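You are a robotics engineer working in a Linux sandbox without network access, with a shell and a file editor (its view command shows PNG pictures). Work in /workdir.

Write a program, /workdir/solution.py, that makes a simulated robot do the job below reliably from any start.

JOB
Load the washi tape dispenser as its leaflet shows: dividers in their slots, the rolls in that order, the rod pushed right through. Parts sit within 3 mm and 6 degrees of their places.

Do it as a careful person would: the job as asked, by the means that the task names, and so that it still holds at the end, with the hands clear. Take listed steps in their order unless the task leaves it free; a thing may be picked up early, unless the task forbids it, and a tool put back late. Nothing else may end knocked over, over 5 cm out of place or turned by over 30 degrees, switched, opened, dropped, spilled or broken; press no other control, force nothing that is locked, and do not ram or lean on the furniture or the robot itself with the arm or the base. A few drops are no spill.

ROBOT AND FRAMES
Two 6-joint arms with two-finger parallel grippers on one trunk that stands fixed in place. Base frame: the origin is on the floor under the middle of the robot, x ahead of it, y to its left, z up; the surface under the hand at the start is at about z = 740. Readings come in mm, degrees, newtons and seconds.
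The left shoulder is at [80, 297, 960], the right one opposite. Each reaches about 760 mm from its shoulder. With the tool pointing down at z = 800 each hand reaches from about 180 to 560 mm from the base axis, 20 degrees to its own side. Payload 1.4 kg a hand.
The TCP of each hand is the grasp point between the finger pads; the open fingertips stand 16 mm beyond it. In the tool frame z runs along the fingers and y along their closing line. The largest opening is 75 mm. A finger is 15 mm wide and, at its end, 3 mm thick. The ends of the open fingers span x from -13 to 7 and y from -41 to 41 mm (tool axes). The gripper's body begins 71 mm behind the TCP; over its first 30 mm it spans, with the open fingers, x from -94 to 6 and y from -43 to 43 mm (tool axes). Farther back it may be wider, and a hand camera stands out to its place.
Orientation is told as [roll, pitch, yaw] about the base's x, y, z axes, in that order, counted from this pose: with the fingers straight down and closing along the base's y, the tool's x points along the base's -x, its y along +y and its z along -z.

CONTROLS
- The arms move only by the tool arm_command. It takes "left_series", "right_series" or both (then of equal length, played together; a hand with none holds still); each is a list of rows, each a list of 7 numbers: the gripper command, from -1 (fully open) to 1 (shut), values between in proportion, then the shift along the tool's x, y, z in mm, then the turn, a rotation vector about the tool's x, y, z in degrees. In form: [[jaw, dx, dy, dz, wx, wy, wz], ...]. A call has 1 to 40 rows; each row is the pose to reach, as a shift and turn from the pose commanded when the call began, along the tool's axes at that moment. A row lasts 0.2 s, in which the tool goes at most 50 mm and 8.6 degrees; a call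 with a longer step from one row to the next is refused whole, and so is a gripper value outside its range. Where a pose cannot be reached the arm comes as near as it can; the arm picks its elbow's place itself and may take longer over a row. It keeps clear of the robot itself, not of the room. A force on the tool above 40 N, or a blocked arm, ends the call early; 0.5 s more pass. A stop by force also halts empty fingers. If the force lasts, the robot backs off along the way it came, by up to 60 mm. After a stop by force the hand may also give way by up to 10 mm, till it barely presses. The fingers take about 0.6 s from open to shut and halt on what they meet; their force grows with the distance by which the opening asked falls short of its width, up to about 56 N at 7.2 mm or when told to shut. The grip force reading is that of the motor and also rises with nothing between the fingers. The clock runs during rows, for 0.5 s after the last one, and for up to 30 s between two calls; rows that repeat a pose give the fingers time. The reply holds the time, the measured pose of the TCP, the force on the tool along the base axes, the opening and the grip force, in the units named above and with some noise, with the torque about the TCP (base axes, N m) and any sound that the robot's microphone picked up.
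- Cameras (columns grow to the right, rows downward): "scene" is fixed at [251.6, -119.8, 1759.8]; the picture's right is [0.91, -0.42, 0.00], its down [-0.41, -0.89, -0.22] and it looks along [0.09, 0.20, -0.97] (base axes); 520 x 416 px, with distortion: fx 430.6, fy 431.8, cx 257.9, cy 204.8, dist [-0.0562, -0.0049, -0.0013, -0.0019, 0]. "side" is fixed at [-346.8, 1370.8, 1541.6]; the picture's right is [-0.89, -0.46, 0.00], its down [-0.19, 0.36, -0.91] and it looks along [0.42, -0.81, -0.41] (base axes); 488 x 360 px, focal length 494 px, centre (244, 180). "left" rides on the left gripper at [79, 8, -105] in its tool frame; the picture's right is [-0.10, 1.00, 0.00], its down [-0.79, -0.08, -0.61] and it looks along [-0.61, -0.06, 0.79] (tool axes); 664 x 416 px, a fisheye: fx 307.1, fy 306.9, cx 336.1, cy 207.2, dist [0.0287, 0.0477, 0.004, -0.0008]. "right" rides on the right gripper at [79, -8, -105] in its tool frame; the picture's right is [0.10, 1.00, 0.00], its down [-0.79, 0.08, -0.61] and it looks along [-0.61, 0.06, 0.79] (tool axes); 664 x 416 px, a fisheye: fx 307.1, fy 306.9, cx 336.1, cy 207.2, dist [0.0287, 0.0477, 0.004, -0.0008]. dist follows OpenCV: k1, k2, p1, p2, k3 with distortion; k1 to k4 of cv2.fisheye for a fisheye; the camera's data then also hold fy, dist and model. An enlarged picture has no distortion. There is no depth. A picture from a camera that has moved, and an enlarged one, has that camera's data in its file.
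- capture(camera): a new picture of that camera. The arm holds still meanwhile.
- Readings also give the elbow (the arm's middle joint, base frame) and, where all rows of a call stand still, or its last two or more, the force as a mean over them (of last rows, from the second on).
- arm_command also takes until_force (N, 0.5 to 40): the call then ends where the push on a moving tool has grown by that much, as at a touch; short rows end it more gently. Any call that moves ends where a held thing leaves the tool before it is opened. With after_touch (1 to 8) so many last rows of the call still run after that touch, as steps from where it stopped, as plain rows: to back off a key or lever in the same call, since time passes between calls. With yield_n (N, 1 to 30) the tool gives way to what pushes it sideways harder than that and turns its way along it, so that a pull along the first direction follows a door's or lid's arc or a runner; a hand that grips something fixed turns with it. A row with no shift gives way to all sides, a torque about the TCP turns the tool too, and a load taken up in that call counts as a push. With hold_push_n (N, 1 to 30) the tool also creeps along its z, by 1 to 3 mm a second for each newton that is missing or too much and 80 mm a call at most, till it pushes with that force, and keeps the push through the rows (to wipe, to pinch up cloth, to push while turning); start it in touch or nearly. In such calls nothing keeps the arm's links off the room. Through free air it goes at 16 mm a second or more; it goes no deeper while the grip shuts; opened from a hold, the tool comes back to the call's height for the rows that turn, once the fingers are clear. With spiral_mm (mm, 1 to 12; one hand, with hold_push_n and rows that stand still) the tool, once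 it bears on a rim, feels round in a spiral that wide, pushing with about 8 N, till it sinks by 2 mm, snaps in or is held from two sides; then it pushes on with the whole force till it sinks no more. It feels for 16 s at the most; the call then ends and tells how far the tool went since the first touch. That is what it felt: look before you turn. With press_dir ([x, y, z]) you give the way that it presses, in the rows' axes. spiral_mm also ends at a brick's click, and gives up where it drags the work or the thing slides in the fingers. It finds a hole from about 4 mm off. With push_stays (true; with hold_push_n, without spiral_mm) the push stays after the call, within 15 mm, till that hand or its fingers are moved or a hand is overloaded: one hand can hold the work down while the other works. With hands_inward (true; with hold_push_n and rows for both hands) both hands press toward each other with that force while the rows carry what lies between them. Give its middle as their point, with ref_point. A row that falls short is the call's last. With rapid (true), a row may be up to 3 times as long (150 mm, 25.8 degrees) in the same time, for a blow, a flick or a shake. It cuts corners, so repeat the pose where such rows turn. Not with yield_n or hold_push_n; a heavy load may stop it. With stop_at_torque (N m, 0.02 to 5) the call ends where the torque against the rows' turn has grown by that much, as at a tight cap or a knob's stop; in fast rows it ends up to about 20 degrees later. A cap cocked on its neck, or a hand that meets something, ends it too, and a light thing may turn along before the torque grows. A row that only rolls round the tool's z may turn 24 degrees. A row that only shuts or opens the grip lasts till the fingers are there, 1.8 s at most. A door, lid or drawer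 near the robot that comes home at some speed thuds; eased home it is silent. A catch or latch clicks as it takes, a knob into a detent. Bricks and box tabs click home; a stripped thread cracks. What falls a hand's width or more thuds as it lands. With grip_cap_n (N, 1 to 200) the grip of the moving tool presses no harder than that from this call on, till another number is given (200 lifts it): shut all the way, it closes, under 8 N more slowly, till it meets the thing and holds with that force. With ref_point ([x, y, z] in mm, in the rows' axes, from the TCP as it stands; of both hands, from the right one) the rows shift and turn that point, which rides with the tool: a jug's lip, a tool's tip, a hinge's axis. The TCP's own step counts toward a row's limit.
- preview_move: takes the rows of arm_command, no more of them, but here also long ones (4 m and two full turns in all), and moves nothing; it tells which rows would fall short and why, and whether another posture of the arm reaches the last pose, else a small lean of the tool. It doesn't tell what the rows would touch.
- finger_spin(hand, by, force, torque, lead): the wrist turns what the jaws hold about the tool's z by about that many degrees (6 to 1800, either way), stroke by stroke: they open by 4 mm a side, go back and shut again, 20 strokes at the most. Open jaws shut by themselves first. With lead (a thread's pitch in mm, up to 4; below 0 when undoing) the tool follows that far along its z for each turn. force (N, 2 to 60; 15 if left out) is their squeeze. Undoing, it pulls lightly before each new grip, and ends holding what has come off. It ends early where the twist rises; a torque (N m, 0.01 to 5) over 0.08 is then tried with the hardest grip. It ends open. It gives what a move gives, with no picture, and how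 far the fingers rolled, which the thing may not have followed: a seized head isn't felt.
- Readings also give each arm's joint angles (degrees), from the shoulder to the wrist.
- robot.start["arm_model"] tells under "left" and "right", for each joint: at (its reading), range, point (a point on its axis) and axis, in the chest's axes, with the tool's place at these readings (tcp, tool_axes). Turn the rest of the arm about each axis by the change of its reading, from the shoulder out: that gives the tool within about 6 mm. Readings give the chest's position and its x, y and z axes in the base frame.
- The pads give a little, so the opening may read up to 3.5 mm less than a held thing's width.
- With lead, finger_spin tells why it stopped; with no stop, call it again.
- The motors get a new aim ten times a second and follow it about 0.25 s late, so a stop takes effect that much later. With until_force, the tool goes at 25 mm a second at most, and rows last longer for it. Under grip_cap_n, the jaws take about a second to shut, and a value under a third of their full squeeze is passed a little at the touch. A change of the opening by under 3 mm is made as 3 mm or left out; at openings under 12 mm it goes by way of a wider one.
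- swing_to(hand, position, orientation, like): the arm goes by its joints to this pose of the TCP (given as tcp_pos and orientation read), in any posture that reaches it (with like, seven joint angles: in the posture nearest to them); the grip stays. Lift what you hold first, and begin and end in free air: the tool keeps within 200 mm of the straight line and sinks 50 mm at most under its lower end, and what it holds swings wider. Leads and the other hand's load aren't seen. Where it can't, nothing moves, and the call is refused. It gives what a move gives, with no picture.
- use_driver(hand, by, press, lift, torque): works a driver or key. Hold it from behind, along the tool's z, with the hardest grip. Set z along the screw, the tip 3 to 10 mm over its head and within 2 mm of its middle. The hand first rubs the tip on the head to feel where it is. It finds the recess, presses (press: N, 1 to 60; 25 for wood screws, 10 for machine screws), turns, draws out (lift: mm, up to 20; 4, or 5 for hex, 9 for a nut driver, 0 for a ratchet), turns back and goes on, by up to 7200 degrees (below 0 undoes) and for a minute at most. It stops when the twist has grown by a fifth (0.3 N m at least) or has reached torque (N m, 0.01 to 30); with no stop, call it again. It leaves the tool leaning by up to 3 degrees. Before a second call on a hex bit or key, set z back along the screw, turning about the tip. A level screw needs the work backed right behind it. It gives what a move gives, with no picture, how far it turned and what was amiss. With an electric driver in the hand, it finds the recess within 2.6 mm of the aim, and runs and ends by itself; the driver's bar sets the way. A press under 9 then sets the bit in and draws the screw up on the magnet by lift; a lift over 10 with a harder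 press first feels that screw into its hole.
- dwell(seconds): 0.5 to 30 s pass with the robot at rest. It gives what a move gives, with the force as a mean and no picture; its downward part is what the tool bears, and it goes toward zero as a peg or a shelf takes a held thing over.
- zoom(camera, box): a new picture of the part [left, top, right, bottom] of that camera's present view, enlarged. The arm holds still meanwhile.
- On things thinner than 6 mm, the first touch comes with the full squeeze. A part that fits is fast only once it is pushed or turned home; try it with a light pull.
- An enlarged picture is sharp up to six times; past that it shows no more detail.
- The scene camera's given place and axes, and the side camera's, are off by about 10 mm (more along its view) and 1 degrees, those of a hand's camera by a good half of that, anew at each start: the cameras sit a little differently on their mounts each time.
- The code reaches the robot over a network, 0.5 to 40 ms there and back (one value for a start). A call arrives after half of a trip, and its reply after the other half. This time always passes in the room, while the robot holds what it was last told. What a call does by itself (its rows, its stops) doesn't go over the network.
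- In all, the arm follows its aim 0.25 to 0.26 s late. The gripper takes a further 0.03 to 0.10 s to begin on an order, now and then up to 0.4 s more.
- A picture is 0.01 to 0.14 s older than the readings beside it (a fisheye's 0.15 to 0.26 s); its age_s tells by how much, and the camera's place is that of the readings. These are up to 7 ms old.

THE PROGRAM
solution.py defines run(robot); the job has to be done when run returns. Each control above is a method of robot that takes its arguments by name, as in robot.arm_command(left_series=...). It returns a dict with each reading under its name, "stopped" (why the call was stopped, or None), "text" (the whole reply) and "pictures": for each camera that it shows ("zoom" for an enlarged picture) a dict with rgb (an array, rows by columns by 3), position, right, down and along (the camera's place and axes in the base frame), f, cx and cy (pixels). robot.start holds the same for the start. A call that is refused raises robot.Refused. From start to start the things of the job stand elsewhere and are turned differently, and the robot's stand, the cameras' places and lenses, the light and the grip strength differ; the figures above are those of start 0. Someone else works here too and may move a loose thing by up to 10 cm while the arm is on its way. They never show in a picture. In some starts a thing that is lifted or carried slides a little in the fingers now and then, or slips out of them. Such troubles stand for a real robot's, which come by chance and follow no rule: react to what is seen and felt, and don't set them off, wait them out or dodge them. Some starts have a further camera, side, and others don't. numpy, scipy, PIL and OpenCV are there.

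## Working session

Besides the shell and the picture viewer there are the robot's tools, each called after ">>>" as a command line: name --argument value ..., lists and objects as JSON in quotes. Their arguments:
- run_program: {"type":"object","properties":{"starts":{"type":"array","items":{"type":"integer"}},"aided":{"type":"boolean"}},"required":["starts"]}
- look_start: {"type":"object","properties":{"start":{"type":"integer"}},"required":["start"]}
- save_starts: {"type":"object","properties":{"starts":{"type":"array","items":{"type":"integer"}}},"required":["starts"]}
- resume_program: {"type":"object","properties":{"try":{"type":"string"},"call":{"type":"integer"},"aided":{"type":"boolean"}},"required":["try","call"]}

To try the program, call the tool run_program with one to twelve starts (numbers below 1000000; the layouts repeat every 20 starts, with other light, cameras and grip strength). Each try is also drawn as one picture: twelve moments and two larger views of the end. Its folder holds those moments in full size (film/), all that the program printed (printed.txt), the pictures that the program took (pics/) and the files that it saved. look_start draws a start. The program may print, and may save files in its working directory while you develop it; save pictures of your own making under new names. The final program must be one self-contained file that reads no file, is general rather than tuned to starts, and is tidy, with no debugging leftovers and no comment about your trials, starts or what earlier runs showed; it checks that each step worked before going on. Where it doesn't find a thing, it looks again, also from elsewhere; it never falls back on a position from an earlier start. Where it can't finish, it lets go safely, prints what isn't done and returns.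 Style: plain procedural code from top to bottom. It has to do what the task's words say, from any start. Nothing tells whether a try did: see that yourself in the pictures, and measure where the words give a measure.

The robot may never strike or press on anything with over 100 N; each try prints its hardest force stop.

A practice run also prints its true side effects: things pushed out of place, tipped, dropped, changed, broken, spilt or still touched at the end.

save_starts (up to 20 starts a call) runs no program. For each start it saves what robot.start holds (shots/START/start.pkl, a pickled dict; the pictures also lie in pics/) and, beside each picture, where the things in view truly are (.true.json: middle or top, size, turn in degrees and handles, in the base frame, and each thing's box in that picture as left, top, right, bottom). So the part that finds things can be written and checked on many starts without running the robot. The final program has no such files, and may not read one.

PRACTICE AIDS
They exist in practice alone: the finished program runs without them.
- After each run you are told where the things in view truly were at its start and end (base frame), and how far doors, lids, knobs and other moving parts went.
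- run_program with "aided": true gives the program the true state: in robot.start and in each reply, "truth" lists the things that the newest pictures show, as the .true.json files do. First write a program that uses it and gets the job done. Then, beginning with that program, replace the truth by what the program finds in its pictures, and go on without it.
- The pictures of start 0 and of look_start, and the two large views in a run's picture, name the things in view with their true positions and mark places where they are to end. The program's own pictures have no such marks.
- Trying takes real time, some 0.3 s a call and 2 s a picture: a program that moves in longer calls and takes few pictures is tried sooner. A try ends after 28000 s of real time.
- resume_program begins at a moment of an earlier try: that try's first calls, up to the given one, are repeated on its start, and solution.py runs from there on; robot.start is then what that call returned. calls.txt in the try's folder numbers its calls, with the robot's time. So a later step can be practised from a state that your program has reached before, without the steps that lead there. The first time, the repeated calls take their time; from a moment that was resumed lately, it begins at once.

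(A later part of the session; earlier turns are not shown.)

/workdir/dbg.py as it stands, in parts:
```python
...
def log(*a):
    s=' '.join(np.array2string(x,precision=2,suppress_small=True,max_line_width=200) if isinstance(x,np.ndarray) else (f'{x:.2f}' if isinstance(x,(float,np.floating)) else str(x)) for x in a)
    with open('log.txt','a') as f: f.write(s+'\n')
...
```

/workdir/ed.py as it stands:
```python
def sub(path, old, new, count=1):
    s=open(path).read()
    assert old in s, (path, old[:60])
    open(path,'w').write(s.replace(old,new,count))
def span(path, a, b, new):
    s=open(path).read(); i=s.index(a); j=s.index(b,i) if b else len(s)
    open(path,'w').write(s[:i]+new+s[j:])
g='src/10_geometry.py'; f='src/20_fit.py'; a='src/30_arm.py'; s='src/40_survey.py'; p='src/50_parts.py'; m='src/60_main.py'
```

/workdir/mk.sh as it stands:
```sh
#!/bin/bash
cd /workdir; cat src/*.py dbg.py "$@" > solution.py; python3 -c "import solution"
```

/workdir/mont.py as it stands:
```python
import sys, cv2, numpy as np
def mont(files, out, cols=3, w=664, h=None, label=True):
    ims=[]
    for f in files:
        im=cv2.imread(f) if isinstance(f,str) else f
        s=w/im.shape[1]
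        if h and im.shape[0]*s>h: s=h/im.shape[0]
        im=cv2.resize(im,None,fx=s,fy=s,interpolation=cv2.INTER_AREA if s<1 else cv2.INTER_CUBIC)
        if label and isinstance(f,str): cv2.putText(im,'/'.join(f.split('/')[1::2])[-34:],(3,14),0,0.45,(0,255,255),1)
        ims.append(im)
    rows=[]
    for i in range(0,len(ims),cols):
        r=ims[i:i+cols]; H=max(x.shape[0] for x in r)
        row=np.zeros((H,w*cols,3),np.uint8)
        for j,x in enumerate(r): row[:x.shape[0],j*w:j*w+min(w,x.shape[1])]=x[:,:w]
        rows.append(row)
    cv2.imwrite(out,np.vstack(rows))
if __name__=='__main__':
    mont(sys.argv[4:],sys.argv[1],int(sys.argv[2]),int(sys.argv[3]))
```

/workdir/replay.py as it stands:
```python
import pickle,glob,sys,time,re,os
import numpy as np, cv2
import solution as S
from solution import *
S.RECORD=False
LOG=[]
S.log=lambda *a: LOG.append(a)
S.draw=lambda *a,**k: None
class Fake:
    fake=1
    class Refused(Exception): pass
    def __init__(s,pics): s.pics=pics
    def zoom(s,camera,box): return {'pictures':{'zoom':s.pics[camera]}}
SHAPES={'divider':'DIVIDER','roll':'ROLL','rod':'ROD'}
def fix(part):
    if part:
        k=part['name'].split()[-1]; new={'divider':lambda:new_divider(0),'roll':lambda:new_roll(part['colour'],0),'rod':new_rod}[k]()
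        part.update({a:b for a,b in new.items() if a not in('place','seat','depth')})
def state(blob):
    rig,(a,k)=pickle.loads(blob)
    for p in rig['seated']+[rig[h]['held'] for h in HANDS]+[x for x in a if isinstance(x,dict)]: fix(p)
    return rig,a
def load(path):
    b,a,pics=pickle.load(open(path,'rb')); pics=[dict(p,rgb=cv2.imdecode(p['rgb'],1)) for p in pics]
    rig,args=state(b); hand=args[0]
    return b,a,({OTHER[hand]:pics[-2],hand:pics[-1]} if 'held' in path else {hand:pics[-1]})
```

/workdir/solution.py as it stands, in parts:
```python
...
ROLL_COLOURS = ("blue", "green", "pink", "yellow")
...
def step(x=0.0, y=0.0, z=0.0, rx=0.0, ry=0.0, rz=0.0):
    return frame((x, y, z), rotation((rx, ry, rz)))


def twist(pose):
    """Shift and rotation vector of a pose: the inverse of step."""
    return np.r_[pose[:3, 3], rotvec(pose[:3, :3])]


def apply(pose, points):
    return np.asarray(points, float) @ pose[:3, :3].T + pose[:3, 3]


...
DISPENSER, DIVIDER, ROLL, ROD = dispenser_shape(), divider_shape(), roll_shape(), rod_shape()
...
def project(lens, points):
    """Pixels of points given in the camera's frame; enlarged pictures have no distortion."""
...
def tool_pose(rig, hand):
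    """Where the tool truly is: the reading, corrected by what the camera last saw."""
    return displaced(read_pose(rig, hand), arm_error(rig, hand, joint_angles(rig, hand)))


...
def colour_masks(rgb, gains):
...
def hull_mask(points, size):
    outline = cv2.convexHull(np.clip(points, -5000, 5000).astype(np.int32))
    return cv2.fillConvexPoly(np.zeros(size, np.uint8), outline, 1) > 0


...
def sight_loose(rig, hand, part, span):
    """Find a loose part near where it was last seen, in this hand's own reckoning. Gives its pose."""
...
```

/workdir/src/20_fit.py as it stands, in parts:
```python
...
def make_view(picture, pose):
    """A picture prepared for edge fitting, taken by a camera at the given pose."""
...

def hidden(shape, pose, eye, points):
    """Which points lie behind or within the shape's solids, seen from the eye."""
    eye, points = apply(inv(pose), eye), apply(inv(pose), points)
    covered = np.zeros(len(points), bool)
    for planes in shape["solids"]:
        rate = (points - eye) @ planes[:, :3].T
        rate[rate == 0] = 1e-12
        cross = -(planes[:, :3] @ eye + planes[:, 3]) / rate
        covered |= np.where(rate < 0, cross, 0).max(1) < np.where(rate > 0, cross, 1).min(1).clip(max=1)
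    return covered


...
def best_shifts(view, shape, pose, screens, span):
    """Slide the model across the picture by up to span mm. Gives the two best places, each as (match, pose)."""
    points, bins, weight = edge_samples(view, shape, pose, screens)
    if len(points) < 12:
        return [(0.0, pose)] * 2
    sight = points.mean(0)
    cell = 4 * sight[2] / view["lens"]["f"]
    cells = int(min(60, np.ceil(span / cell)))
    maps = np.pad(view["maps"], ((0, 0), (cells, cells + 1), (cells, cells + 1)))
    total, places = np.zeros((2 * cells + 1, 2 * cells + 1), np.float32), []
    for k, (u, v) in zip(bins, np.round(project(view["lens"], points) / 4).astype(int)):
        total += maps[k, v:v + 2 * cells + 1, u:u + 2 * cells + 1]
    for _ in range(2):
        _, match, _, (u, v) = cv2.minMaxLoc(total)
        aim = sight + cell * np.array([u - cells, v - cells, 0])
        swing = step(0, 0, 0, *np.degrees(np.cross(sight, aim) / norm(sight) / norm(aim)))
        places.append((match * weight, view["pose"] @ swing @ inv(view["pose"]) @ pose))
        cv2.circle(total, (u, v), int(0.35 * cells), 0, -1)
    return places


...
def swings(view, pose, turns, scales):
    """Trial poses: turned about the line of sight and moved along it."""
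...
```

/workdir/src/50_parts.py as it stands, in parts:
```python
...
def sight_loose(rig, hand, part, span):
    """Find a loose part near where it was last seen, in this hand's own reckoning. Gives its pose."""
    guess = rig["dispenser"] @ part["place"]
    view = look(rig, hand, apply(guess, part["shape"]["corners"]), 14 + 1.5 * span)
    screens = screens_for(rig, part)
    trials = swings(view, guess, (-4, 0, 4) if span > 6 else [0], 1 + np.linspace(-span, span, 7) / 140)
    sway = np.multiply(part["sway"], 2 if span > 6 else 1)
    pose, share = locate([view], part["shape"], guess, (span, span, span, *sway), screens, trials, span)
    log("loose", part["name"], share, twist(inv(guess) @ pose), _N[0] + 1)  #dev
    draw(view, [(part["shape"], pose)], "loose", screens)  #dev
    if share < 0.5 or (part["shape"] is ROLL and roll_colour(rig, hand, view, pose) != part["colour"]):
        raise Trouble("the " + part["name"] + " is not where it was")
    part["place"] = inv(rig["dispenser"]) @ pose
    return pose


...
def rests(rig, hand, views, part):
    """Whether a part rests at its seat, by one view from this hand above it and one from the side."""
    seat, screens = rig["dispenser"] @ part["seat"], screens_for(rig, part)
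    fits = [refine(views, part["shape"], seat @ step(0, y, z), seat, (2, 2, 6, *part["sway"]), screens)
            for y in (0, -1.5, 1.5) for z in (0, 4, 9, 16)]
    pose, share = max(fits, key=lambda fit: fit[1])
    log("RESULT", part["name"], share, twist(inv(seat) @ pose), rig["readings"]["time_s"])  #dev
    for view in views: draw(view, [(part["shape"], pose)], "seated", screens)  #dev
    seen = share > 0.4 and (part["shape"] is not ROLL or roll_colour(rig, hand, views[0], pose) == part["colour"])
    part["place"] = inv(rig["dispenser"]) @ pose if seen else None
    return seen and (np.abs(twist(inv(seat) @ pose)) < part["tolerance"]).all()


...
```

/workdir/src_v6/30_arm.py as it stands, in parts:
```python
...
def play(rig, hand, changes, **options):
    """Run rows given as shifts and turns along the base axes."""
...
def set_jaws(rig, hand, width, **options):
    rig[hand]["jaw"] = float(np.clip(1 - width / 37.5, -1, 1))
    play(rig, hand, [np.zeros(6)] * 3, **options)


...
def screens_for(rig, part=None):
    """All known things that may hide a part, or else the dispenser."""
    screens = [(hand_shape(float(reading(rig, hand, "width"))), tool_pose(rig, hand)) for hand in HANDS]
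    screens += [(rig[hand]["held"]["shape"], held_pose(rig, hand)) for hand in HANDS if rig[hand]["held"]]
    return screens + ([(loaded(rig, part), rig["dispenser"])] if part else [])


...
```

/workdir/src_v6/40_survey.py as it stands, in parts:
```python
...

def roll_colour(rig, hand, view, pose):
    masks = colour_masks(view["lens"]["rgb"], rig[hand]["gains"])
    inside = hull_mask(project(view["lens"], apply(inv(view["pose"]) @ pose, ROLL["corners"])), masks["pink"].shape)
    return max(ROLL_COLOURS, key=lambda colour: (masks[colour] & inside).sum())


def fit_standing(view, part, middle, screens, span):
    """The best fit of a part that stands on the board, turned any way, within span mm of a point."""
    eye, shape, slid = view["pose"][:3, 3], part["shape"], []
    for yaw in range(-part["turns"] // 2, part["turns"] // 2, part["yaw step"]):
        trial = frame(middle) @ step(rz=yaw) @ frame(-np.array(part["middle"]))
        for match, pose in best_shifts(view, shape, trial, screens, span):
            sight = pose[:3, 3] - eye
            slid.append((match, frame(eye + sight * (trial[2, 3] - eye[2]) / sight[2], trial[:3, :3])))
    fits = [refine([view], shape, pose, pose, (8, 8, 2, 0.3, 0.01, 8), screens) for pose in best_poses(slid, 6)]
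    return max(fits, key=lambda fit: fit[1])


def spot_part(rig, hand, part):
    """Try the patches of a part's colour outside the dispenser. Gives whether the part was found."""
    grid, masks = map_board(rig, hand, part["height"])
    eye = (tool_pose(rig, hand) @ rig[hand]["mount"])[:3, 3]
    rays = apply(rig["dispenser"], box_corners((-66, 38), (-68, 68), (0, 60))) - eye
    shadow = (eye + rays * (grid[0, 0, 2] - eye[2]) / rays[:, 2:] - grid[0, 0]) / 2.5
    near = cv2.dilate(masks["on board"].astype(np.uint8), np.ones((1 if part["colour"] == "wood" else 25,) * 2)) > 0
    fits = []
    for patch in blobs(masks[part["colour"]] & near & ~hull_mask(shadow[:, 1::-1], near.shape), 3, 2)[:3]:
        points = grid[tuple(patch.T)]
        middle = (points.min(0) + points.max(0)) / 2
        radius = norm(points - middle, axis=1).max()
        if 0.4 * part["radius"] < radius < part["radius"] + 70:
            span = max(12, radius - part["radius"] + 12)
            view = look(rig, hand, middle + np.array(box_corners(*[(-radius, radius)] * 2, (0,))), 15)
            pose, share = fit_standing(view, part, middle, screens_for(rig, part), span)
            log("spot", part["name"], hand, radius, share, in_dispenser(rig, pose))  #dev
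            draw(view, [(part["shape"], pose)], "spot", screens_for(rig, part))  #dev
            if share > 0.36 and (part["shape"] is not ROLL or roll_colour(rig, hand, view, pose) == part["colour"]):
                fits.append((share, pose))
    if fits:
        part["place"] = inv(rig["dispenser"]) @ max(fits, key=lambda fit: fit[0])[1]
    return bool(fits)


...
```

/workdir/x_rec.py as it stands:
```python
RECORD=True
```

View /workdir/runs/030_start67/film.png

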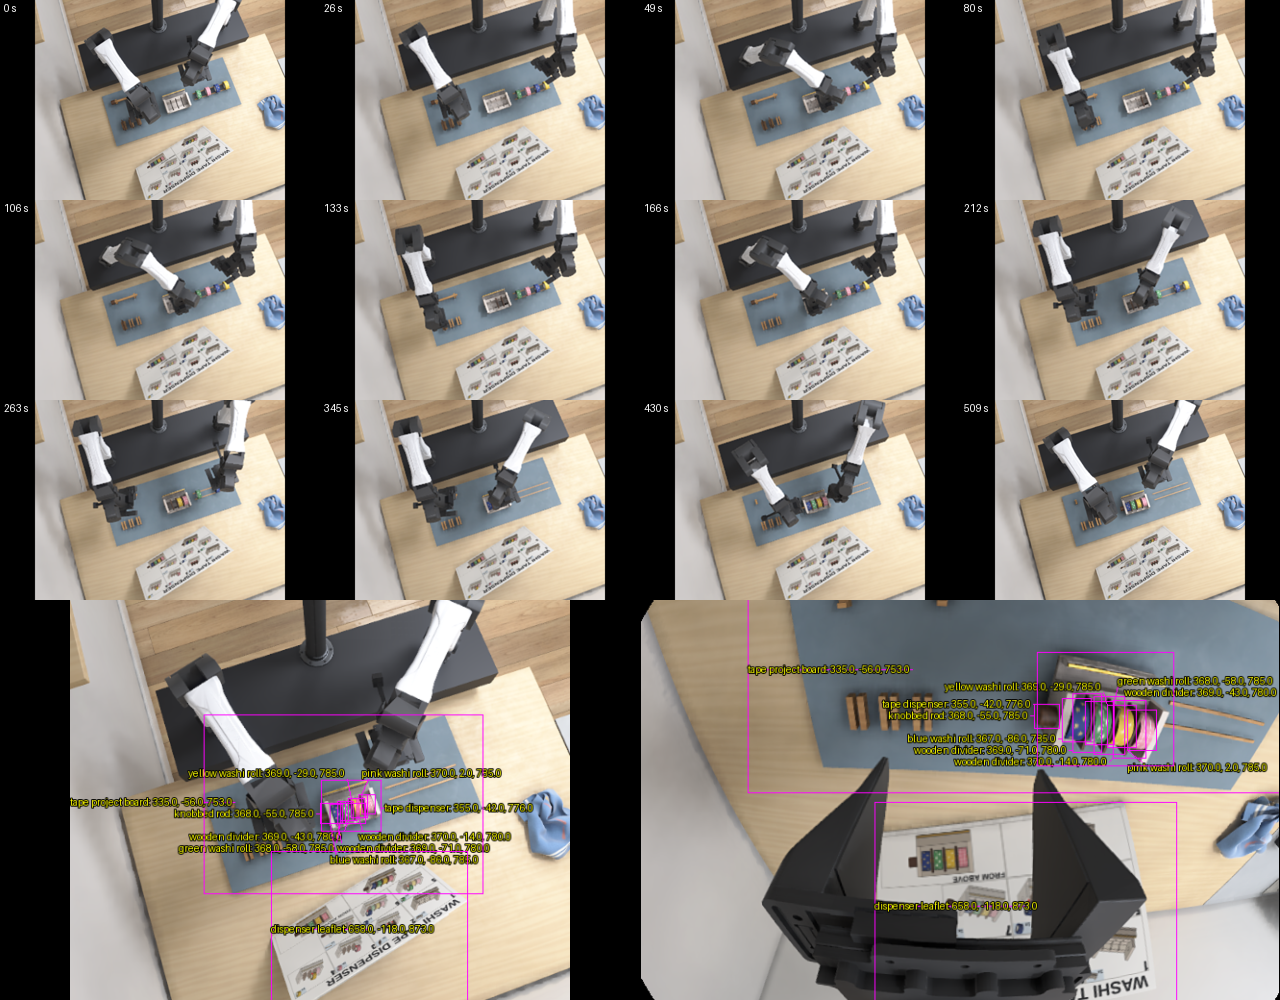

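```bash
cd /workdir && for s in 66 67 68 69 70 71 72 73; do ./sm $s | grep -vE "^RESULT (div|.* roll)|NOTE order" | cut -c1-170; done
```

```text
== /workdir/runs/030_start66
braced [-2.55 -0.85 -0.03 0.36 0.4 -0.71] [-2.8 10.3 18.9] 5.7
NOTE right stopped in row 1 (left hand): the force on the tool passed its limit at 40 N (the readings are from after the stop); the commanded pose is 
RESULT rod 71.15 [1.82 -118.75 35.77 -0.1 0. 0.27] 447.10
braced [-3.18 -0.74 0.07 0.27 0.44 -0.51] [-6.1 11.8 20.1] 5.7
RESULT rod 125.06 [2.36 -64.84 32.28 1.19 -0. 0.95] 515.70
4:4 6:6 6:7 6:7 5:8 5:11 7:11 11:14 17:12 29:13 43:14 57:15 62:20 63:22 74:15 67:1 72:3 72:4 72:7 72:7 72:11 73:12 74:14 86:13 95:13 108:13 118:14 125:15 125:21 125:20 
== /workdir/runs/030_start67
NOTE dispenser [373. -33. 748. 0. 0. 0.3] [0.5 -0.5 -0.2 -0.8 0.7 -0.9 -0.5 -0.4 -0. 0.3 -0.4 0.] [0. -0.3 -0.2 -0.7 0.7 0.6 -0.2 0.7 -0.1 -0.3 -0.3 -
braced [-2.11 -0.94 -0.1 0.73 -0.1 -0.16] [-7.1 13.6 21.2] 7.
RESULT rod 64.70 [0.29 -125.2 37.87 -0.82 0. -0.49] 444.30
RESULT rod 125.18 [2.49 -64.72 32.66 1.43 -0. 0.98] 490.00
4:2 6:6 9:4 10:5 17:6 31:6 46:6 63:7 69:9 71:13 63:1 65:3 66:6 67:8 70:7 75:9 83:10 99:9 119:7 125:9 125:12 125:12 
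== /workdir/runs/030_start68
NOTE dispenser [415.4 -81.4 748. 0. 0. 1.2] [-0.2 0.4 0.1 0.6 0.4 0.6 0.4 -0.1 0.1 0.2 0.3 0.] [-0.1 -0.2 -0.1 -0.3 -0.1 0.1 -0.1 0. -0. 0. -0.1 -0.1]
braced [-3.07 -0.81 0.78 0.43 0.38 -0.43] [-6.8 13.5 21.7] 6.6
RESULT rod 70.20 [1.85 -119.7 35.43 -0.96 0. -0.81] 493.50
RESULT rod 124.63 [3.16 -65.27 31.9 1.18 0. 0.] 552.40
4:3 5:6 4:6 6:6 8:10 10:13 13:12 18:13 26:13 39:14 50:15 52:19 58:18 59:24 73:18 67:0 71:4 71:6 71:10 71:10 72:11 73:12 76:14 81:14 84:17 89:15 93:18 101:18 114:18 121:19
== /workdir/runs/030_start69
braced [-2.89 -1.06 0.98 0.33 0.12 -0.41] [-6.4 10.5 19.9] 6.8
RESULT rod 79.80 [1.83 -110.1 36.16 0.12 -0. 0.53] 454.80
RESULT rod 125.24 [2.49 -64.66 34.89 0.65 -0. 0.41] 509.60
4:0 4:5 4:5 4:8 5:9 6:12 7:14 16:11 24:15 37:15 49:15 64:10 67:17 66:17 81:16 75:0 80:3 80:3 81:7 81:9 81:9 81:12 81:14 90:12 97:14 107:15 119:17 125:16 125:18 125:22 
== /workdir/runs/030_start70
NOTE dispenser [369.4 -31.6 748. 0. 0. 0.5] [0. -0.4 -0.2 -0.4 0.2 -0.3 -0.3 0. 0. 0. -0.2 0.] [-0.4 0. -0.1 -0.3 -0.1 1.1 0.2 0.2 -0. -0. 0. -0.3]
braced [-1.45 -0.82 0.11 0.51 0.16 -0.12] [-4.8 11.9 21.3] 5.3
RESULT rod 71.78 [1.56 -118.12 36.4 -1.02 -0. -0.18] 513.60
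RESULT rod 125.08 [1.48 -64.82 34.03 1.17 -0. 0.58] 568.60
3:1 3:5 3:5 4:9 5:10 6:11 8:15 17:13 27:14 40:14 57:15 55:19 67:13 67:20 68:17 72:19 69:0 73:4 73:5 73:8 73:10 74:13 75:14 84:12 93:15 104:15 117:15 123:16 125:19 125:21 
== /workdir/runs/030_start71
NOTE dispenser [365.5 70.4 748. 0. 0. 1.3] [0.5 -0.1 0.1 0.2 0.7 -0.6 -0.1 -0.4 0. 0.3 0. -0.2] [0.3 -0.4 -0.1 -0.7 -0.1 -0.5 -0.5 0.3 -0.1 0. -0.3 -0
TROUBLE the green roll is not where it was 291.50 288
TROUBLE the green roll is not where it was 325.90 312
braced [-1.49 -1.24 0.01 0.5 -0. -0.31] [-7.7 12.1 21.5] 6.8
RESULT rod 69.35 [1.93 -120.55 36.34 -0.42 0. 0.43] 556.50
RESULT rod 124.36 [2.26 -65.54 31.77 1.21 -0. 0.89] 620.00
3:1 4:6 4:5 5:6 5:10 7:10 9:14 19:9 31:14 43:12 58:14 63:15 64:19 69:15 73:18 68:1 70:5 70:3 71:5 71:8 71:9 71:11 73:11 79:13 80:14 103:11 111:15 119:14 123:15 125:18 125
== /workdir/runs/030_start72
braced [-2.22 -0.83 0.59 0.47 0.19 -0.95] [-4.2 10. 20.4] 5.9
NOTE right stopped in row 1 (left hand): the force on the tool passed its limit at 40 N (the readings are from after the stop); the commanded pose is 
RESULT rod 74.77 [2.32 -115.13 34.67 -1.23 0. -0.71] 471.10
braced [-3.1 -0.76 0.97 0.44 0.13 -0.34] [-6. 12.1 20.1] 5.9
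RESULT rod 125.07 [4.44 -64.83 30.38 0.01 -0. 0.07] 543.50
4:2 4:5 5:6 6:7 2:8 3:11 5:12 9:12 15:13 27:13 40:14 55:17 55:20 69:15 69:19 76:17 70:0 75:1 75:5 76:7 76:7 76:10 76:12 78:12 81:12 85:14 87:17 107:14 117:14 125:14 125:1
== /workdir/runs/030_start73
NOTE short left 6.90 elbow: [269.9, 169.1, 1094.0] left hand out of reach, approached as far as the arm can: row 8 (row 8: joint 4 at its end (1 is at
NOTE dispenser [516. 14. 748. 0. 0. 1.7] [0.4 0. -0.1 0.5 0.4 0.7 0.4 -0.5 0.2 0.3 0.3 0.1] [0.5 -0.3 -0.2 -0.5 1.2 -0.1 -0.2 0.6 -0. -0.4 -0.2 -0.2]
NOTE dispenser [523.3 14.9 748. 0. 0. 2.8] [0.3 0.3 0. 0.3 0.5 1.1 0.3 -0.6 0. 0.2 0.2 0.2] [0.5 -0.2 -0.3 -1. 1.4 -0.3 -0. 0.4 -0. -0.3 -0.3 0.]
braced [-2.94 -0.14 0.47 0.72 0.55 -0.91] [-4.5 10.2 20.] 4.8
RESULT rod 78.47 [1.79 -111.43 34.58 -0.95 -0. 0.17] 532.30
RESULT rod 125.05 [2.78 -64.85 32.88 1.11 -0. 0.66] 580.60
2:2 4:5 5:6 5:7 7:9 8:9 9:9 13:9 20:9 34:10 40:16 56:15 53:19 68:13 69:18 80:14 74:0 80:2 80:6 80:7 81:9 83:11 88:9 95:12 103:13 115:14 121:13 125:15 125:18 125:20 
```

```bash
cd /workdir && ./lg 71 | awk '/spot green/ {f=1} f' | head -32 | cut -c1-170; for s in 66 72; do ./lg $s | grep -B3 -A3 "NOTE right stopped" | cut -c1-330; done
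```

```text
spot green roll left 27.41 0.71 [-9.86 123.46 22.79 0.08 -0. -0.06]
rooms [36. 31. 26. 21. 17. 39. 32.]
 watch right 0.71 [-0.3 0.4 -0. 0.1 -0. 0.1] err [5.7 6.4 5.1 1.1 -3.6 1.8] q [17. -3. 119. 47. 62. -50.]
loose green roll 0.62 [3.76 5.22 -3.09 -1.2 -0. -0.46] 120
loose green roll 0.45 [-3.32 1.77 4.56 0.14 0. 0.51] 121
TROUBLE the green roll is not where it was 291.50 288
 watch left 0.67 [-2.2 -1.6 -0.7 -0.5 -0.6 0.1] err [-4.8 -0.3 -2. 2.1 -0. -2.3] q [-13. -5. 120. 61. 54. -81.]
 watch right 0.71 [0.1 0.3 0.2 -0. -0. 0.1] err [5.8 6.7 5.2 1.1 -3.6 1.9] q [17. -2. 118. 49. 63. -51.]
squared [365.6 70.2 748. 0. 0. 1.4] [0.5 -0.1 0.1 0.3 0.6 -0.7 -0.1 -0.2 0. 0.2 0. -0.2] [0.3 -0.5 -0.2 -0.7 -0.1 -0.5 -0.5 0.2 -0. 0. -0.3 -0.]
 watch right 0.72 [0.8 -1. -0.2 -0.4 0.3 -0.2] err [6.9 5.9 5. 0.7 -3.4 1.6] q [17. -3. 119. 48. 62. -51.]
 watch left 0.67 [6.1 6.6 -0.1 1.7 -0. 0.1] err [2.9 9.6 -0.5 4.2 -0.3 -2.4] q [36. 18. 106. 44. 97. 39.]
 watch right 0.72 [-0.8 0.8 0.1 0.3 -0.2 0.2] err [6.2 6.7 5.1 1. -3.6 1.7] q [17. -3. 119. 48. 62. -51.]
RESULT green roll 0.33 [-1.77 2.41 -2.11 -0.53 -0. 0.07] 310.20
 watch right 0.74 [0.6 -1.1 0.2 0. -0. -0.2] err [6.8 5.6 5.3 1. -3.6 1.6] q [17. -3. 119. 48. 62. -51.]
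 watch left 0.67 [-0.9 -4.1 0.5 -0.7 -0.2 0.1] err [-2.5 4.4 1.3 2.7 1. -3.] q [6. 1. 110. 67. 87. 9.]
squared [365.1 70.5 748. 0. 0. 1.4] [0.5 0.1 -0.1 0.4 0.8 -0.8 0.2 -0.3 0.2 0.3 0.2 -0.2] [0.3 -0.5 -0.2 -0.7 -0.1 -0.5 -0.4 0.2 -0. 0. -0.3 -0.]
spot green roll left 28.53 0.72 [-9.96 123.37 22.35 0.06 -0. 0.05]
rooms [36. 31. 26. 21. 17. 39. 32.]
 watch right 0.72 [-0.1 0.1 -0.4 0. -0. -0.1] err [6.3 6. 4.9 1. -3.7 1.5] q [17. -3. 119. 48. 62. -51.]
loose green roll 0.59 [18.49 -13.77 -20.35 -1.2 0. -0.35] 126
loose green roll 0.44 [3.71 2.73 -2.39 2.02 0. 2.39] 127
TROUBLE the green roll is not where it was 325.90 312
 watch left 0.67 [-1.2 -0.3 -0.8 -0.6 -0.5 0.2] err [-3.7 1.1 -2.2 2. 0.1 -2.2] q [-13. -5. 120. 61. 54. -80.]
 watch right 0.73 [-0.6 1. 0.4 0. 0. 0.3] err [5.7 7. 5.1 1.1 -3.6 1.8] q [17. -3. 119. 48. 62. -51.]
squared [365.3 69.9 748. 0. 0. 1.5] [0.5 -0. 0.1 0.2 0.6 -0.7 -0.1 -0.2 0. 0.2 0. -0.2] [0.3 -0.5 -0.2 -0.7 -0.1 -0.5 -0.5 0.2 -0. 0. -0.3 -0.]
 watch right 0.72 [-0.1 -0. -0.2 0.1 -0. -0.] err [5.9 6.3 5. 1.1 -3.6 1.8] q [17. -3. 119. 48. 62. -50.]
 watch left 0.68 [5.1 5.9 -0.6 1.8 -0. -0.1] err [2.2 9.4 -1.2 4.3 -0.3 -2.3] q [36. 17. 107. 43. 97. 38.]
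 watch right 0.74 [0.1 -0. 0.1 -0. 0. -0.] err [6. 6.3 5.1 1.1 -3.6 1.8] q [17. -2. 119. 48. 62. -50.]
RESULT green roll 0.31 [-1.79 2.54 -2.34 -0.26 0. -0.13] 344.70
 watch right 0.72 [0.7 -0.8 -0.2 -0.1 -0. -0.2] err [6.7 5.5 5. 1. -3.6 1.6] q [17. -3. 119. 48. 63. -50.]
 watch left 0.67 [0.2 -3.7 1.2 -0.8 -0.3 0.1] err [-2. 4.5 1.6 2.6 1. -2.9] q [6. 2. 108. 68. 87. 9.]
squared [364.5 70.3 748. 0. 0. 1.5] [0.5 0. -0.1 0.5 0.8 -0.7 0.2 -0.2 0.2 0.3 0.2 -0.2] [0.3 -0.5 -0.2 -0.7 -0.1 -0.5 -0.4 0.1 -0. 0. -0.3 -0.]
 push 63.88 22.26 7 knob [-0.01 -141.02 37.43 -0.02 -0.49 -0.] [-1.6 -22.3 -0.7] [-5.6 13.4 22.3]
held rod 0.56 [0.36 0.73 0.25] [-0.05 9.2 37.32 -0.1 -1.11 0.06] dT [3.4 1.3 1. 0.3 -0.9 -0.2] dG [0.1 -1.6 0.4 -4.2 0. 0.2] F [-0.8 -15.7 -4.9] 436.10 198
 push 74.10 15.68 28 knob [0.09 -130.8 37.57 -0.1 -1.09 0.06] [-0.8 -15.7 -4.9] [-4.7 13.1 21.1]
NOTE right stopped in row 1 (left hand): the force on the tool passed its limit at 40 N (the readings are from after the stop); the commanded pose is now the measured one 440.50
 watch right 0.66 [-1.6 8.9 6.4 0.7 -1.5 -0.6] err [-1. 2.3 1.9 1.2 -0.4 -1.9] q [32. 24. 96. 45. 98. 28.]
loose rod 0.82 [1.82 -2.95 -1.63 -0.1 0. 0.27] 200
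RESULT rod 71.15 [1.82 -118.75 35.77 -0.1 0. 0.27] 447.10
 push 69.77 19.65 7 knob [0.14 -135.13 37.65 -0.15 -0.67 0.09] [-2.6 -19.6 -2.5] [-7.3 13.5 19.7]
held rod 0.61 [0.4 0.73 0.51] [-0.03 11.74 37.31 -0.09 -12.81 0.05] dT [1.3 1.1 0.7 -0.1 -0.5 0.] dG [0.1 -0.1 -0.2 -0.2 0. -0.2] F [-3.5 -17.2 -3.5] 460.10 202
 push 76.64 17.27 28 knob [0.05 -128.26 37.54 -0.09 -0.87 0.04] [-3.5 -17.2 -3.5] [-5.7 12.5 21.5]
NOTE right stopped in row 1 (left hand): the force on the tool passed its limit at 40 N (the readings are from after the stop); the commanded pose is now the measured one 464.50
 watch right 0.62 [-0.9 10.2 7.9 -0.6 -1.3 -0.9] err [-3.5 -2.6 1.2 0.1 -0.5 -3.7] q [23. 30. 87. 48. 96. 20.]
loose rod 0.83 [2.32 -1.87 -2.73 -1.23 0. -0.71] 204
RESULT rod 74.77 [2.32 -115.13 34.67 -1.23 0. -0.71] 471.10
```

```bash
cd /workdir && d=runs/030_start71; python3 mont.py /tmp/a.png 4 400 $d/o120_loose.jpg $d/o121_loose.jpg $d/o126_loose.jpg $d/o127_loose.jpg; cat $d/calls.txt | awk 'NR>=283 && NR<=289' | cut -c1-200; grep -nE "^4[0-9]+ " runs/030_start66/calls.txt | awk '{print}' | grep -E " 4(3[5-9]|4[0-2])\.[0-9]" | cut -c1-160
```

```text
283 285.6 s zoom
284 288.6 s arm_command
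285 289.6 s arm_command
286 289.6 s zoom
287 291.5 s arm_command
288 291.5 s zoom
289 295.1 s arm_command
434:434 436.1 s arm_command
435:435 436.1 s zoom
436:436 436.4 s zoom
437:437 439.8 s arm_command
438:438 440.5 s arm_command
439:439 442.4 s arm_command
```

View /tmp/a.png

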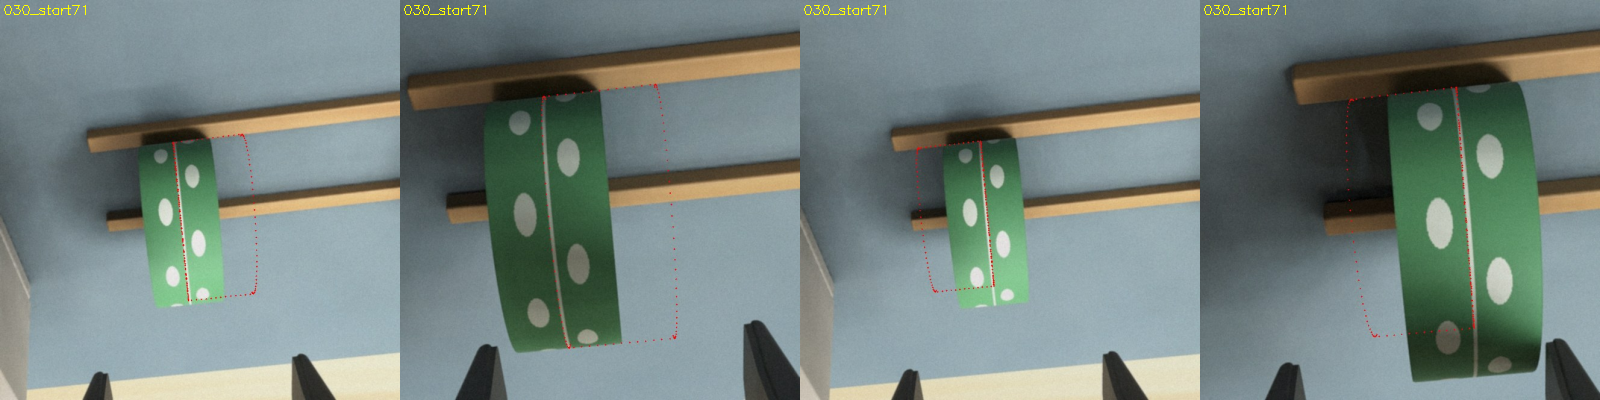

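```bash
cd /workdir && cat > t20.py <<'EOF'
from replay import *
import solution as S
from multiprocessing import Pool
def one(path):
    cv2.setNumThreads(1)
    b,a,pics=load(path); rig,args=state(b); hand,part,span=args
    if part['shape'] is not ROLL: return None
    true,targs=state(a); want=true['dispenser']@targs[1]['place']
    out=[]
    for mm in (0,1.2,1.8):
        rig,args=state(b); hand,part,span=args; pic=pics[hand]
        guess=rig['dispenser']@part['place']; eye=(tool_pose(rig,hand)@rig[hand]['mount'])
        k=int(mm*pic['f']/norm(guess[:3,3]-eye[:3,3]))//2*2+1
        rig['robot']=Fake({hand:dict(pic,rgb=cv2.morphologyEx(pic['rgb'],cv2.MORPH_OPEN,np.ones((k,k))))}); LOG.clear()
        try: pose=S.sight_loose(rig,*args)
        except Trouble: pass
        l=[l for l in LOG if l[0]=='loose'][0]; pose=guess@step(*l[3])
        masks=colour_masks(pic['rgb'],rig[hand]['gains']); inside=hull_mask(project(pic,apply(inv(eye)@pose,ROLL['corners'])),masks['pink'].shape)
        out.append((l[2],(masks[part['colour']]&inside).sum()/inside.sum(),*twist(inv(want)@pose)[:3],k))
    return path[9:21],part['colour'],span,np.array(out)
if __name__=='__main__':
    res=[r for r in Pool(2).map(one,sorted(glob.glob('runs/0[23][09]*/r*loose.pkl'))) if r]
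    pickle.dump(res,open('/tmp/t20.pkl','wb'))
    for c in ROLL_COLOURS:
        x=np.array([r[3] for r in res if r[1]==c]); print(c,len(x))
        for j in range(3): print('  share',np.percentile(x[:,j,0],[0,5,50]).round(2),'fill',np.percentile(x[:,j,1],[0,5,50]).round(2),'dpos med',np.median(x[:,j,2:5],0).round(2),'p90',np.percentile(np.abs(x[:,j,2:5]),90,axis=0).round(2))
    for r in res:
        if np.abs(r[3][:,2:5]).max()>2.5 or r[3][:,0].min()<0.52: print(r[:3],*[q.round(2) for q in r[3]])
EOF
export OMP_NUM_THREADS=1; time python3 t20.py | tr -s ' '
```

```text
blue 37
 share [0.65 0.68 0.72] fill [0.8 0.81 0.85] dpos med [-0. -0. -0.] p90 [0.01 0. 0.01]
 share [0.62 0.63 0.71] fill [0.8 0.81 0.85] dpos med [ 0.03 0. -0.04] p90 [0.21 0.03 0.2 ]
 share [0.6 0.62 0.71] fill [0.8 0.81 0.85] dpos med [ 0.05 -0. -0.04] p90 [0.24 0.03 0.2 ]
green 41
 share [0.44 0.56 0.66] fill [0.41 0.56 0.84] dpos med [ 0. 0. -0.] p90 [0.04 0. 0.04]
 share [0.23 0.53 0.64] fill [0.55 0.79 0.84] dpos med [ 0.03 -0.01 -0.07] p90 [0.43 0.52 0.45]
 share [0.17 0.5 0.63] fill [0.26 0.78 0.84] dpos med [ 0.02 -0.01 -0.05] p90 [0.4 0.38 0.45]
pink 38
 share [0.64 0.65 0.71] fill [0.48 0.54 0.84] dpos med [ 0. -0. -0.] p90 [0.01 0. 0.01]
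 share [0.54 0.58 0.69] fill [0.48 0.55 0.84] dpos med [-0.02 0. 0.02] p90 [0.15 0.03 0.15]
 share [0.53 0.57 0.68] fill [0.48 0.55 0.84] dpos med [-0.02 0. 0. ] p90 [0.16 0.04 0.2 ]
yellow 37
 share [0.61 0.66 0.73] fill [0.45 0.54 0.9 ] dpos med [ 0. -0. -0.] p90 [0.01 0. 0.01]
 share [0.6 0.63 0.7 ] fill [0.45 0.54 0.9 ] dpos med [-0.02 -0. 0. ] p90 [0.14 0.01 0.15]
 share [0.6 0.61 0.7 ] fill [0.45 0.54 0.9 ] dpos med [-0.02 -0. 0. ] p90 [0.17 0.02 0.17]
('start68/r125', 'green', 5) [ 0.61 0.82 -0.01 0. 0. 1. ] [ 5.7e-01 8.2e-01 2.3e-01 1.0e-02 -2.3e-01 1.1e+01] [ 0.5 0.82 -0.03 0.06 0. 15. ]
('start71/r120', 'green', 20) [ 0.62 0.43 0.05 0. -0.04 1. ] [ 0.53 0.84 -3.82 -9.72 4.33 7. ] [ 0.53 0.84 -3.8 -9.7 4.31 9. ]
('start71/r121', 'green', 5) [ 0.45 0.41 -3.32 1.77 4.55 1. ] [ 0.23 0.63 -3.23 -3.8 4.48 11. ] [ 0.23 0.51 -3.28 -0.38 4.5 15. ]
('start71/r126', 'green', 20) [ 0.57 0.84 -18.71 9.63 22.4 1. ] [ 0.53 0.84 -18.48 9.65 22.04 7. ] [ 0.53 0.84 -18.45 9.66 22. 9. ]
('start71/r127', 'green', 5) [ 0.44 0.56 3.74 2.73 -2.42 1. ] [ 0.32 0.55 3.42 2.29 -2.08 9. ] [ 0.17 0.26 -0.74 -5.21 2.72 15. ]
real	1m1.115s
user	1m51.500s
sys	0m1.544s
```

```bash
cd /workdir && cat > e5.py <<'EOF'
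from ed import *
span(s,'def roll_colour(','def fit_standing','''def right_colour(rig, hand, view, part, pose):
    """Whether what the view shows at this pose has the part's colour; only rolls can be mixed up."""
    masks = colour_masks(view["lens"]["rgb"], rig[hand]["gains"])
    inside = hull_mask(project(view["lens"], apply(inv(view["pose"]) @ pose, ROLL["corners"])), masks["pink"].shape)
    return part["shape"] is not ROLL or part["colour"] == max(ROLL_COLOURS, key=lambda name: (masks[name] & inside).sum())


''')
sub(s,'''(part["shape"] is not ROLL or roll_colour(rig, hand, view, pose) == part["colour"])''','right_colour(rig, hand, view, part, pose)')
sub(p,'''(part["shape"] is not ROLL or roll_colour(rig, hand, views[0], pose) == part["colour"])''','right_colour(rig, hand, views[0], part, pose)')
sub(p,'''    if share < 0.5 or (part["shape"] is ROLL and roll_colour(rig, hand, view, pose) != part["colour"]):''','''    if share < least or not right_colour(rig, hand, view, part, pose):''')
sub(p,'''    screens = screens_for(rig, part)
    trials = swings(view, guess, (-4''','''    screens, least = screens_for(rig, part), 0.5
    if part["shape"] is ROLL:
        view, least = without_stripes(view), 0.43
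    trials = swings(view, guess, (-4''')
sub(f,'''def hidden(shape''','''def without_stripes(view):
    """The view without thin bright lines, which could be taken for edges."""
    rgb = cv2.morphologyEx(view["lens"]["rgb"], cv2.MORPH_OPEN, np.ones((7, 7)))
    return make_view(dict(view["lens"], rgb=rgb), view["pose"])


def hidden(shape''')
EOF
python3 e5.py && sed -i 's/for mm in (0,1.2,1.8)/for mm in (0,)/; s/for j in range(3)/for j in range(1)/' t20.py && ./mk.sh x_rec.py && OMP_NUM_THREADS=1 python3 t20.py | tr -s ' '
cat > x_t.py <<'EOF'
def run(robot):
    def show(r): print(r["time_s"], r.get("stopped"), "L", r["left_contact_force"], r["left_tcp_pos"], "R", r["right_contact_force"], r["right_tcp_pos"], r["right_width"], r["right_grip_force"])
    show(robot.start)
    for k in range(2): show(robot.dwell(seconds=0.5))
    for w in (20, 24, 28, 34, 42):
        show(robot.arm_command(right_series=[[1 - w / 37.5, 0, 0, 0, 0, 0, 0]] * 3))
EOF
./mk.sh x_t.py
```

```text
blue 37
 share [0.63 0.65 0.71] fill [0.8 0.81 0.85] dpos med [ 0.03 0. -0.03] p90 [0.16 0.02 0.2 ]
green 41
 share [0.34 0.53 0.65] fill [0.42 0.79 0.84] dpos med [ 0.03 -0. -0.05] p90 [0.43 0.52 0.41]
pink 38
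 share [0.57 0.58 0.7 ] fill [0.48 0.55 0.84] dpos med [-0.02 0. 0.02] p90 [0.15 0.03 0.12]
yellow 37
 share [0.6 0.64 0.7 ] fill [0.45 0.54 0.9 ] dpos med [-0.02 -0. 0. ] p90 [0.14 0.01 0.14]
('start71/r120', 'green', 20) [ 0.53 0.84 -3.82 -9.72 4.33 1. ]
('start71/r121', 'green', 5) [ 0.4 0.42 -3.31 1.59 4.54 1. ]
('start71/r126', 'green', 20) [ 0.53 0.84 -18.48 9.65 22.04 1. ]
('start71/r127', 'green', 5) [0.34 0.54 1.23 2.46 0.38 1. ]
```

>>> resume_program --try "030_start66" --call 437

```text
start 66: the program ran to its end; ended at 449 s after 7 calls; force stops 0; side effects: tape body is still touched; picture: runs/031_start66/film.png
truly, at the start (base frame, mm): wooden divider middle [434.0, -204.0, 772.0], turned -90.0 degrees; wooden divider middle [434.0, -244.0, 772.0], turned -90.0 degrees; wooden divider middle [434.0, -284.0, 772.0], turned -90.0 degrees; pink washi roll middle [404.0, 192.0, 771.0], turned 0.0 degrees; yellow washi roll middle [404.0, 296.0, 771.0], turned 0.0 degrees; green washi roll middle [404.0, 140.0, 771.0], turned 0.0 degrees; blue washi roll middle [404.0, 244.0, 771.0], turned 0.0 degrees; knobbed rod middle [299.0, -241.0, 766.0], turned 1.0 degrees; tape project board middle [384.0, -4.0, 753.0], turned -90.0 degrees; tape dispenser middle [400.0, 16.0, 776.0], turned -90.0 degrees; dispenser leaflet middle [654.0, 28.0, 873.0], turned -94.0 degrees
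truly, at the end (base frame, mm): wooden divider middle [417.0, 13.0, 780.0], turned -92.0 degrees; wooden divider middle [418.0, 42.0, 780.0], turned -91.0 degrees; wooden divider middle [417.0, -16.0, 780.0], turned -91.0 degrees; pink washi roll middle [418.0, 56.0, 785.0], turned 179.0 degrees; yellow washi roll middle [417.0, 29.0, 785.0], turned -20.0 degrees; green washi roll middle [416.0, -1.0, 785.0], turned -20.0 degrees; blue washi roll middle [416.0, -30.0, 785.0], turned 179.0 degrees; knobbed rod middle [415.0, -53.0, 785.0], turned -24.0 degrees; tape dispenser middle [403.0, 13.0, 776.0], turned -91.0 degrees; tape project board middle [385.0, -5.0, 753.0], turned -90.0 degrees; dispenser leaflet middle [654.0, 28.0, 873.0], turned -94.0 degrees
439.8 None L [-6.4, 12.1, 19.7] [395.7, 74.9, 825.9] R [4.0, 2.1, -6.8] [417.3, -116.9, 797.3] 22.6 41.2
440.8 None L [-5.4, 14.1, 22.2] [395.7, 74.8, 825.9] R [-3.3, -0.2, -7.3] [417.5, -117.4, 797.3] 22.6 41.3
441.8 None L [-5.6, 12.0, 20.0] [395.8, 74.6, 825.9] R [-0.3, -0.2, -7.5] [417.5, -117.4, 797.5] 22.6 41.3
442.9 None L [-5.2, 12.4, 19.5] [395.9, 74.4, 826.0] R [2.8, 0.8, -5.9] [416.9, -116.8, 797.1] 22.8 27.1
444.5 None L [-9.5, 16.6, 24.2] [396.3, 73.1, 825.4] R [-1.1, -0.3, -1.5] [416.0, -115.6, 799.3] 24.0 1.1
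445.8 None L [-2.4, 10.4, 18.9] [396.2, 73.1, 825.6] R [-0.1, 0.0, -1.3] [415.9, -115.6, 799.2] 28.1 0.1
447.3 None L [-9.4, 17.2, 26.0] [396.6, 72.7, 825.2] R [-0.4, -0.2, 0.0] [415.9, -115.5, 799.2] 34.0 0.1
448.6 None L [-2.8, 9.0, 19.4] [396.5, 73.0, 825.7] R [-1.2, -0.3, 0.7] [415.9, -115.5, 799.2] 42.0 0.0
```

```bash
cd /workdir && cat > t21.py <<'EOF'
import glob,re,sys,numpy as np
for d in sorted(glob.glob(sys.argv[1])):
    out=[]
    for line in open(d+'/log.txt'):
        m=re.match(r'held (?:\w+ )?(roll|divider|rod) \S+ \[(.*?)\] \[(.*?)\] dT \[(.*?)\] dG \[(.*?)\].* (\S+) (\d+)$',line.strip())
        if m:
            g=np.array(m[5].split(),float); t=np.array(m[3].split(),float)
            if np.linalg.norm(g[:3])>2.8 or np.abs(g[3:]).max()>6: out.append(f'{m[1]}@z{t[2]:.0f},t{float(m[6]):.0f}:{g[:3].round(0).astype(int)}r{np.abs(g[3:]).max():.0f}'.replace('  ',' '))
    print(d[5:],' '.join(out))
EOF
python3 t21.py 'runs/030*'; python3 t21.py 'runs/027*'
```

```text
030_start66 rod@z37,t424:[ 0 3 -2]r2
030_start67 divider@z27,t149:[ 2 0 -3]r2
030_start68 
030_start69 divider@z67,t96:[ 1 0 -5]r4
030_start70 
030_start71 
030_start72 rod@z37,t441:[ 0 2 -1]r2
030_start73 rod@z37,t502:[ 0 2 -2]r1
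027_start56 divider@z61,t47:[3 0 0]r0
027_start57 rod@z37,t427:[ 0 3 -2]r2
027_start58 divider@z77,t44:[3 0 0]r1 divider@z75,t98:[4 0 0]r1 divider@z71,t150:[ 3 0 -2]r1 rod@z36,t459:[ 0 0 -2]r7
027_start59 divider@z76,t48:[ 5 0 -1]r3 divider@z71,t154:[ 3 0 -5]r4 rod@z37,t450:[ 0 3 -2]r3
027_start60 
027_start61 rod@z37,t434:[ 0 3 -2]r2
027_start62 divider@z75,t102:[3 0 1]r0 rod@z37,t463:[ 0 3 -1]r2
027_start76 divider@z71,t47:[14 0 -2]r2 divider@z73,t101:[ 2 0 -2]r2 divider@z72,t154:[10 1 -4]r3
```

```bash
cd /workdir && cat > e6.py <<'EOF'
from ed import *
sub(a,'''    play(rig, hand, [np.zeros(6)] * 3, **options)
''','''    for _ in range(2):
        if not play(rig, hand, np.zeros((3, 6)), **options)["stopped"]:
            break
''')
EOF
python3 e6.py && ./mk.sh x_rec.py; rm -rf runs/00* runs/01*/pics runs/02[0-8]*/pics; du -sh runs
```

```text
3.3G	runs
```

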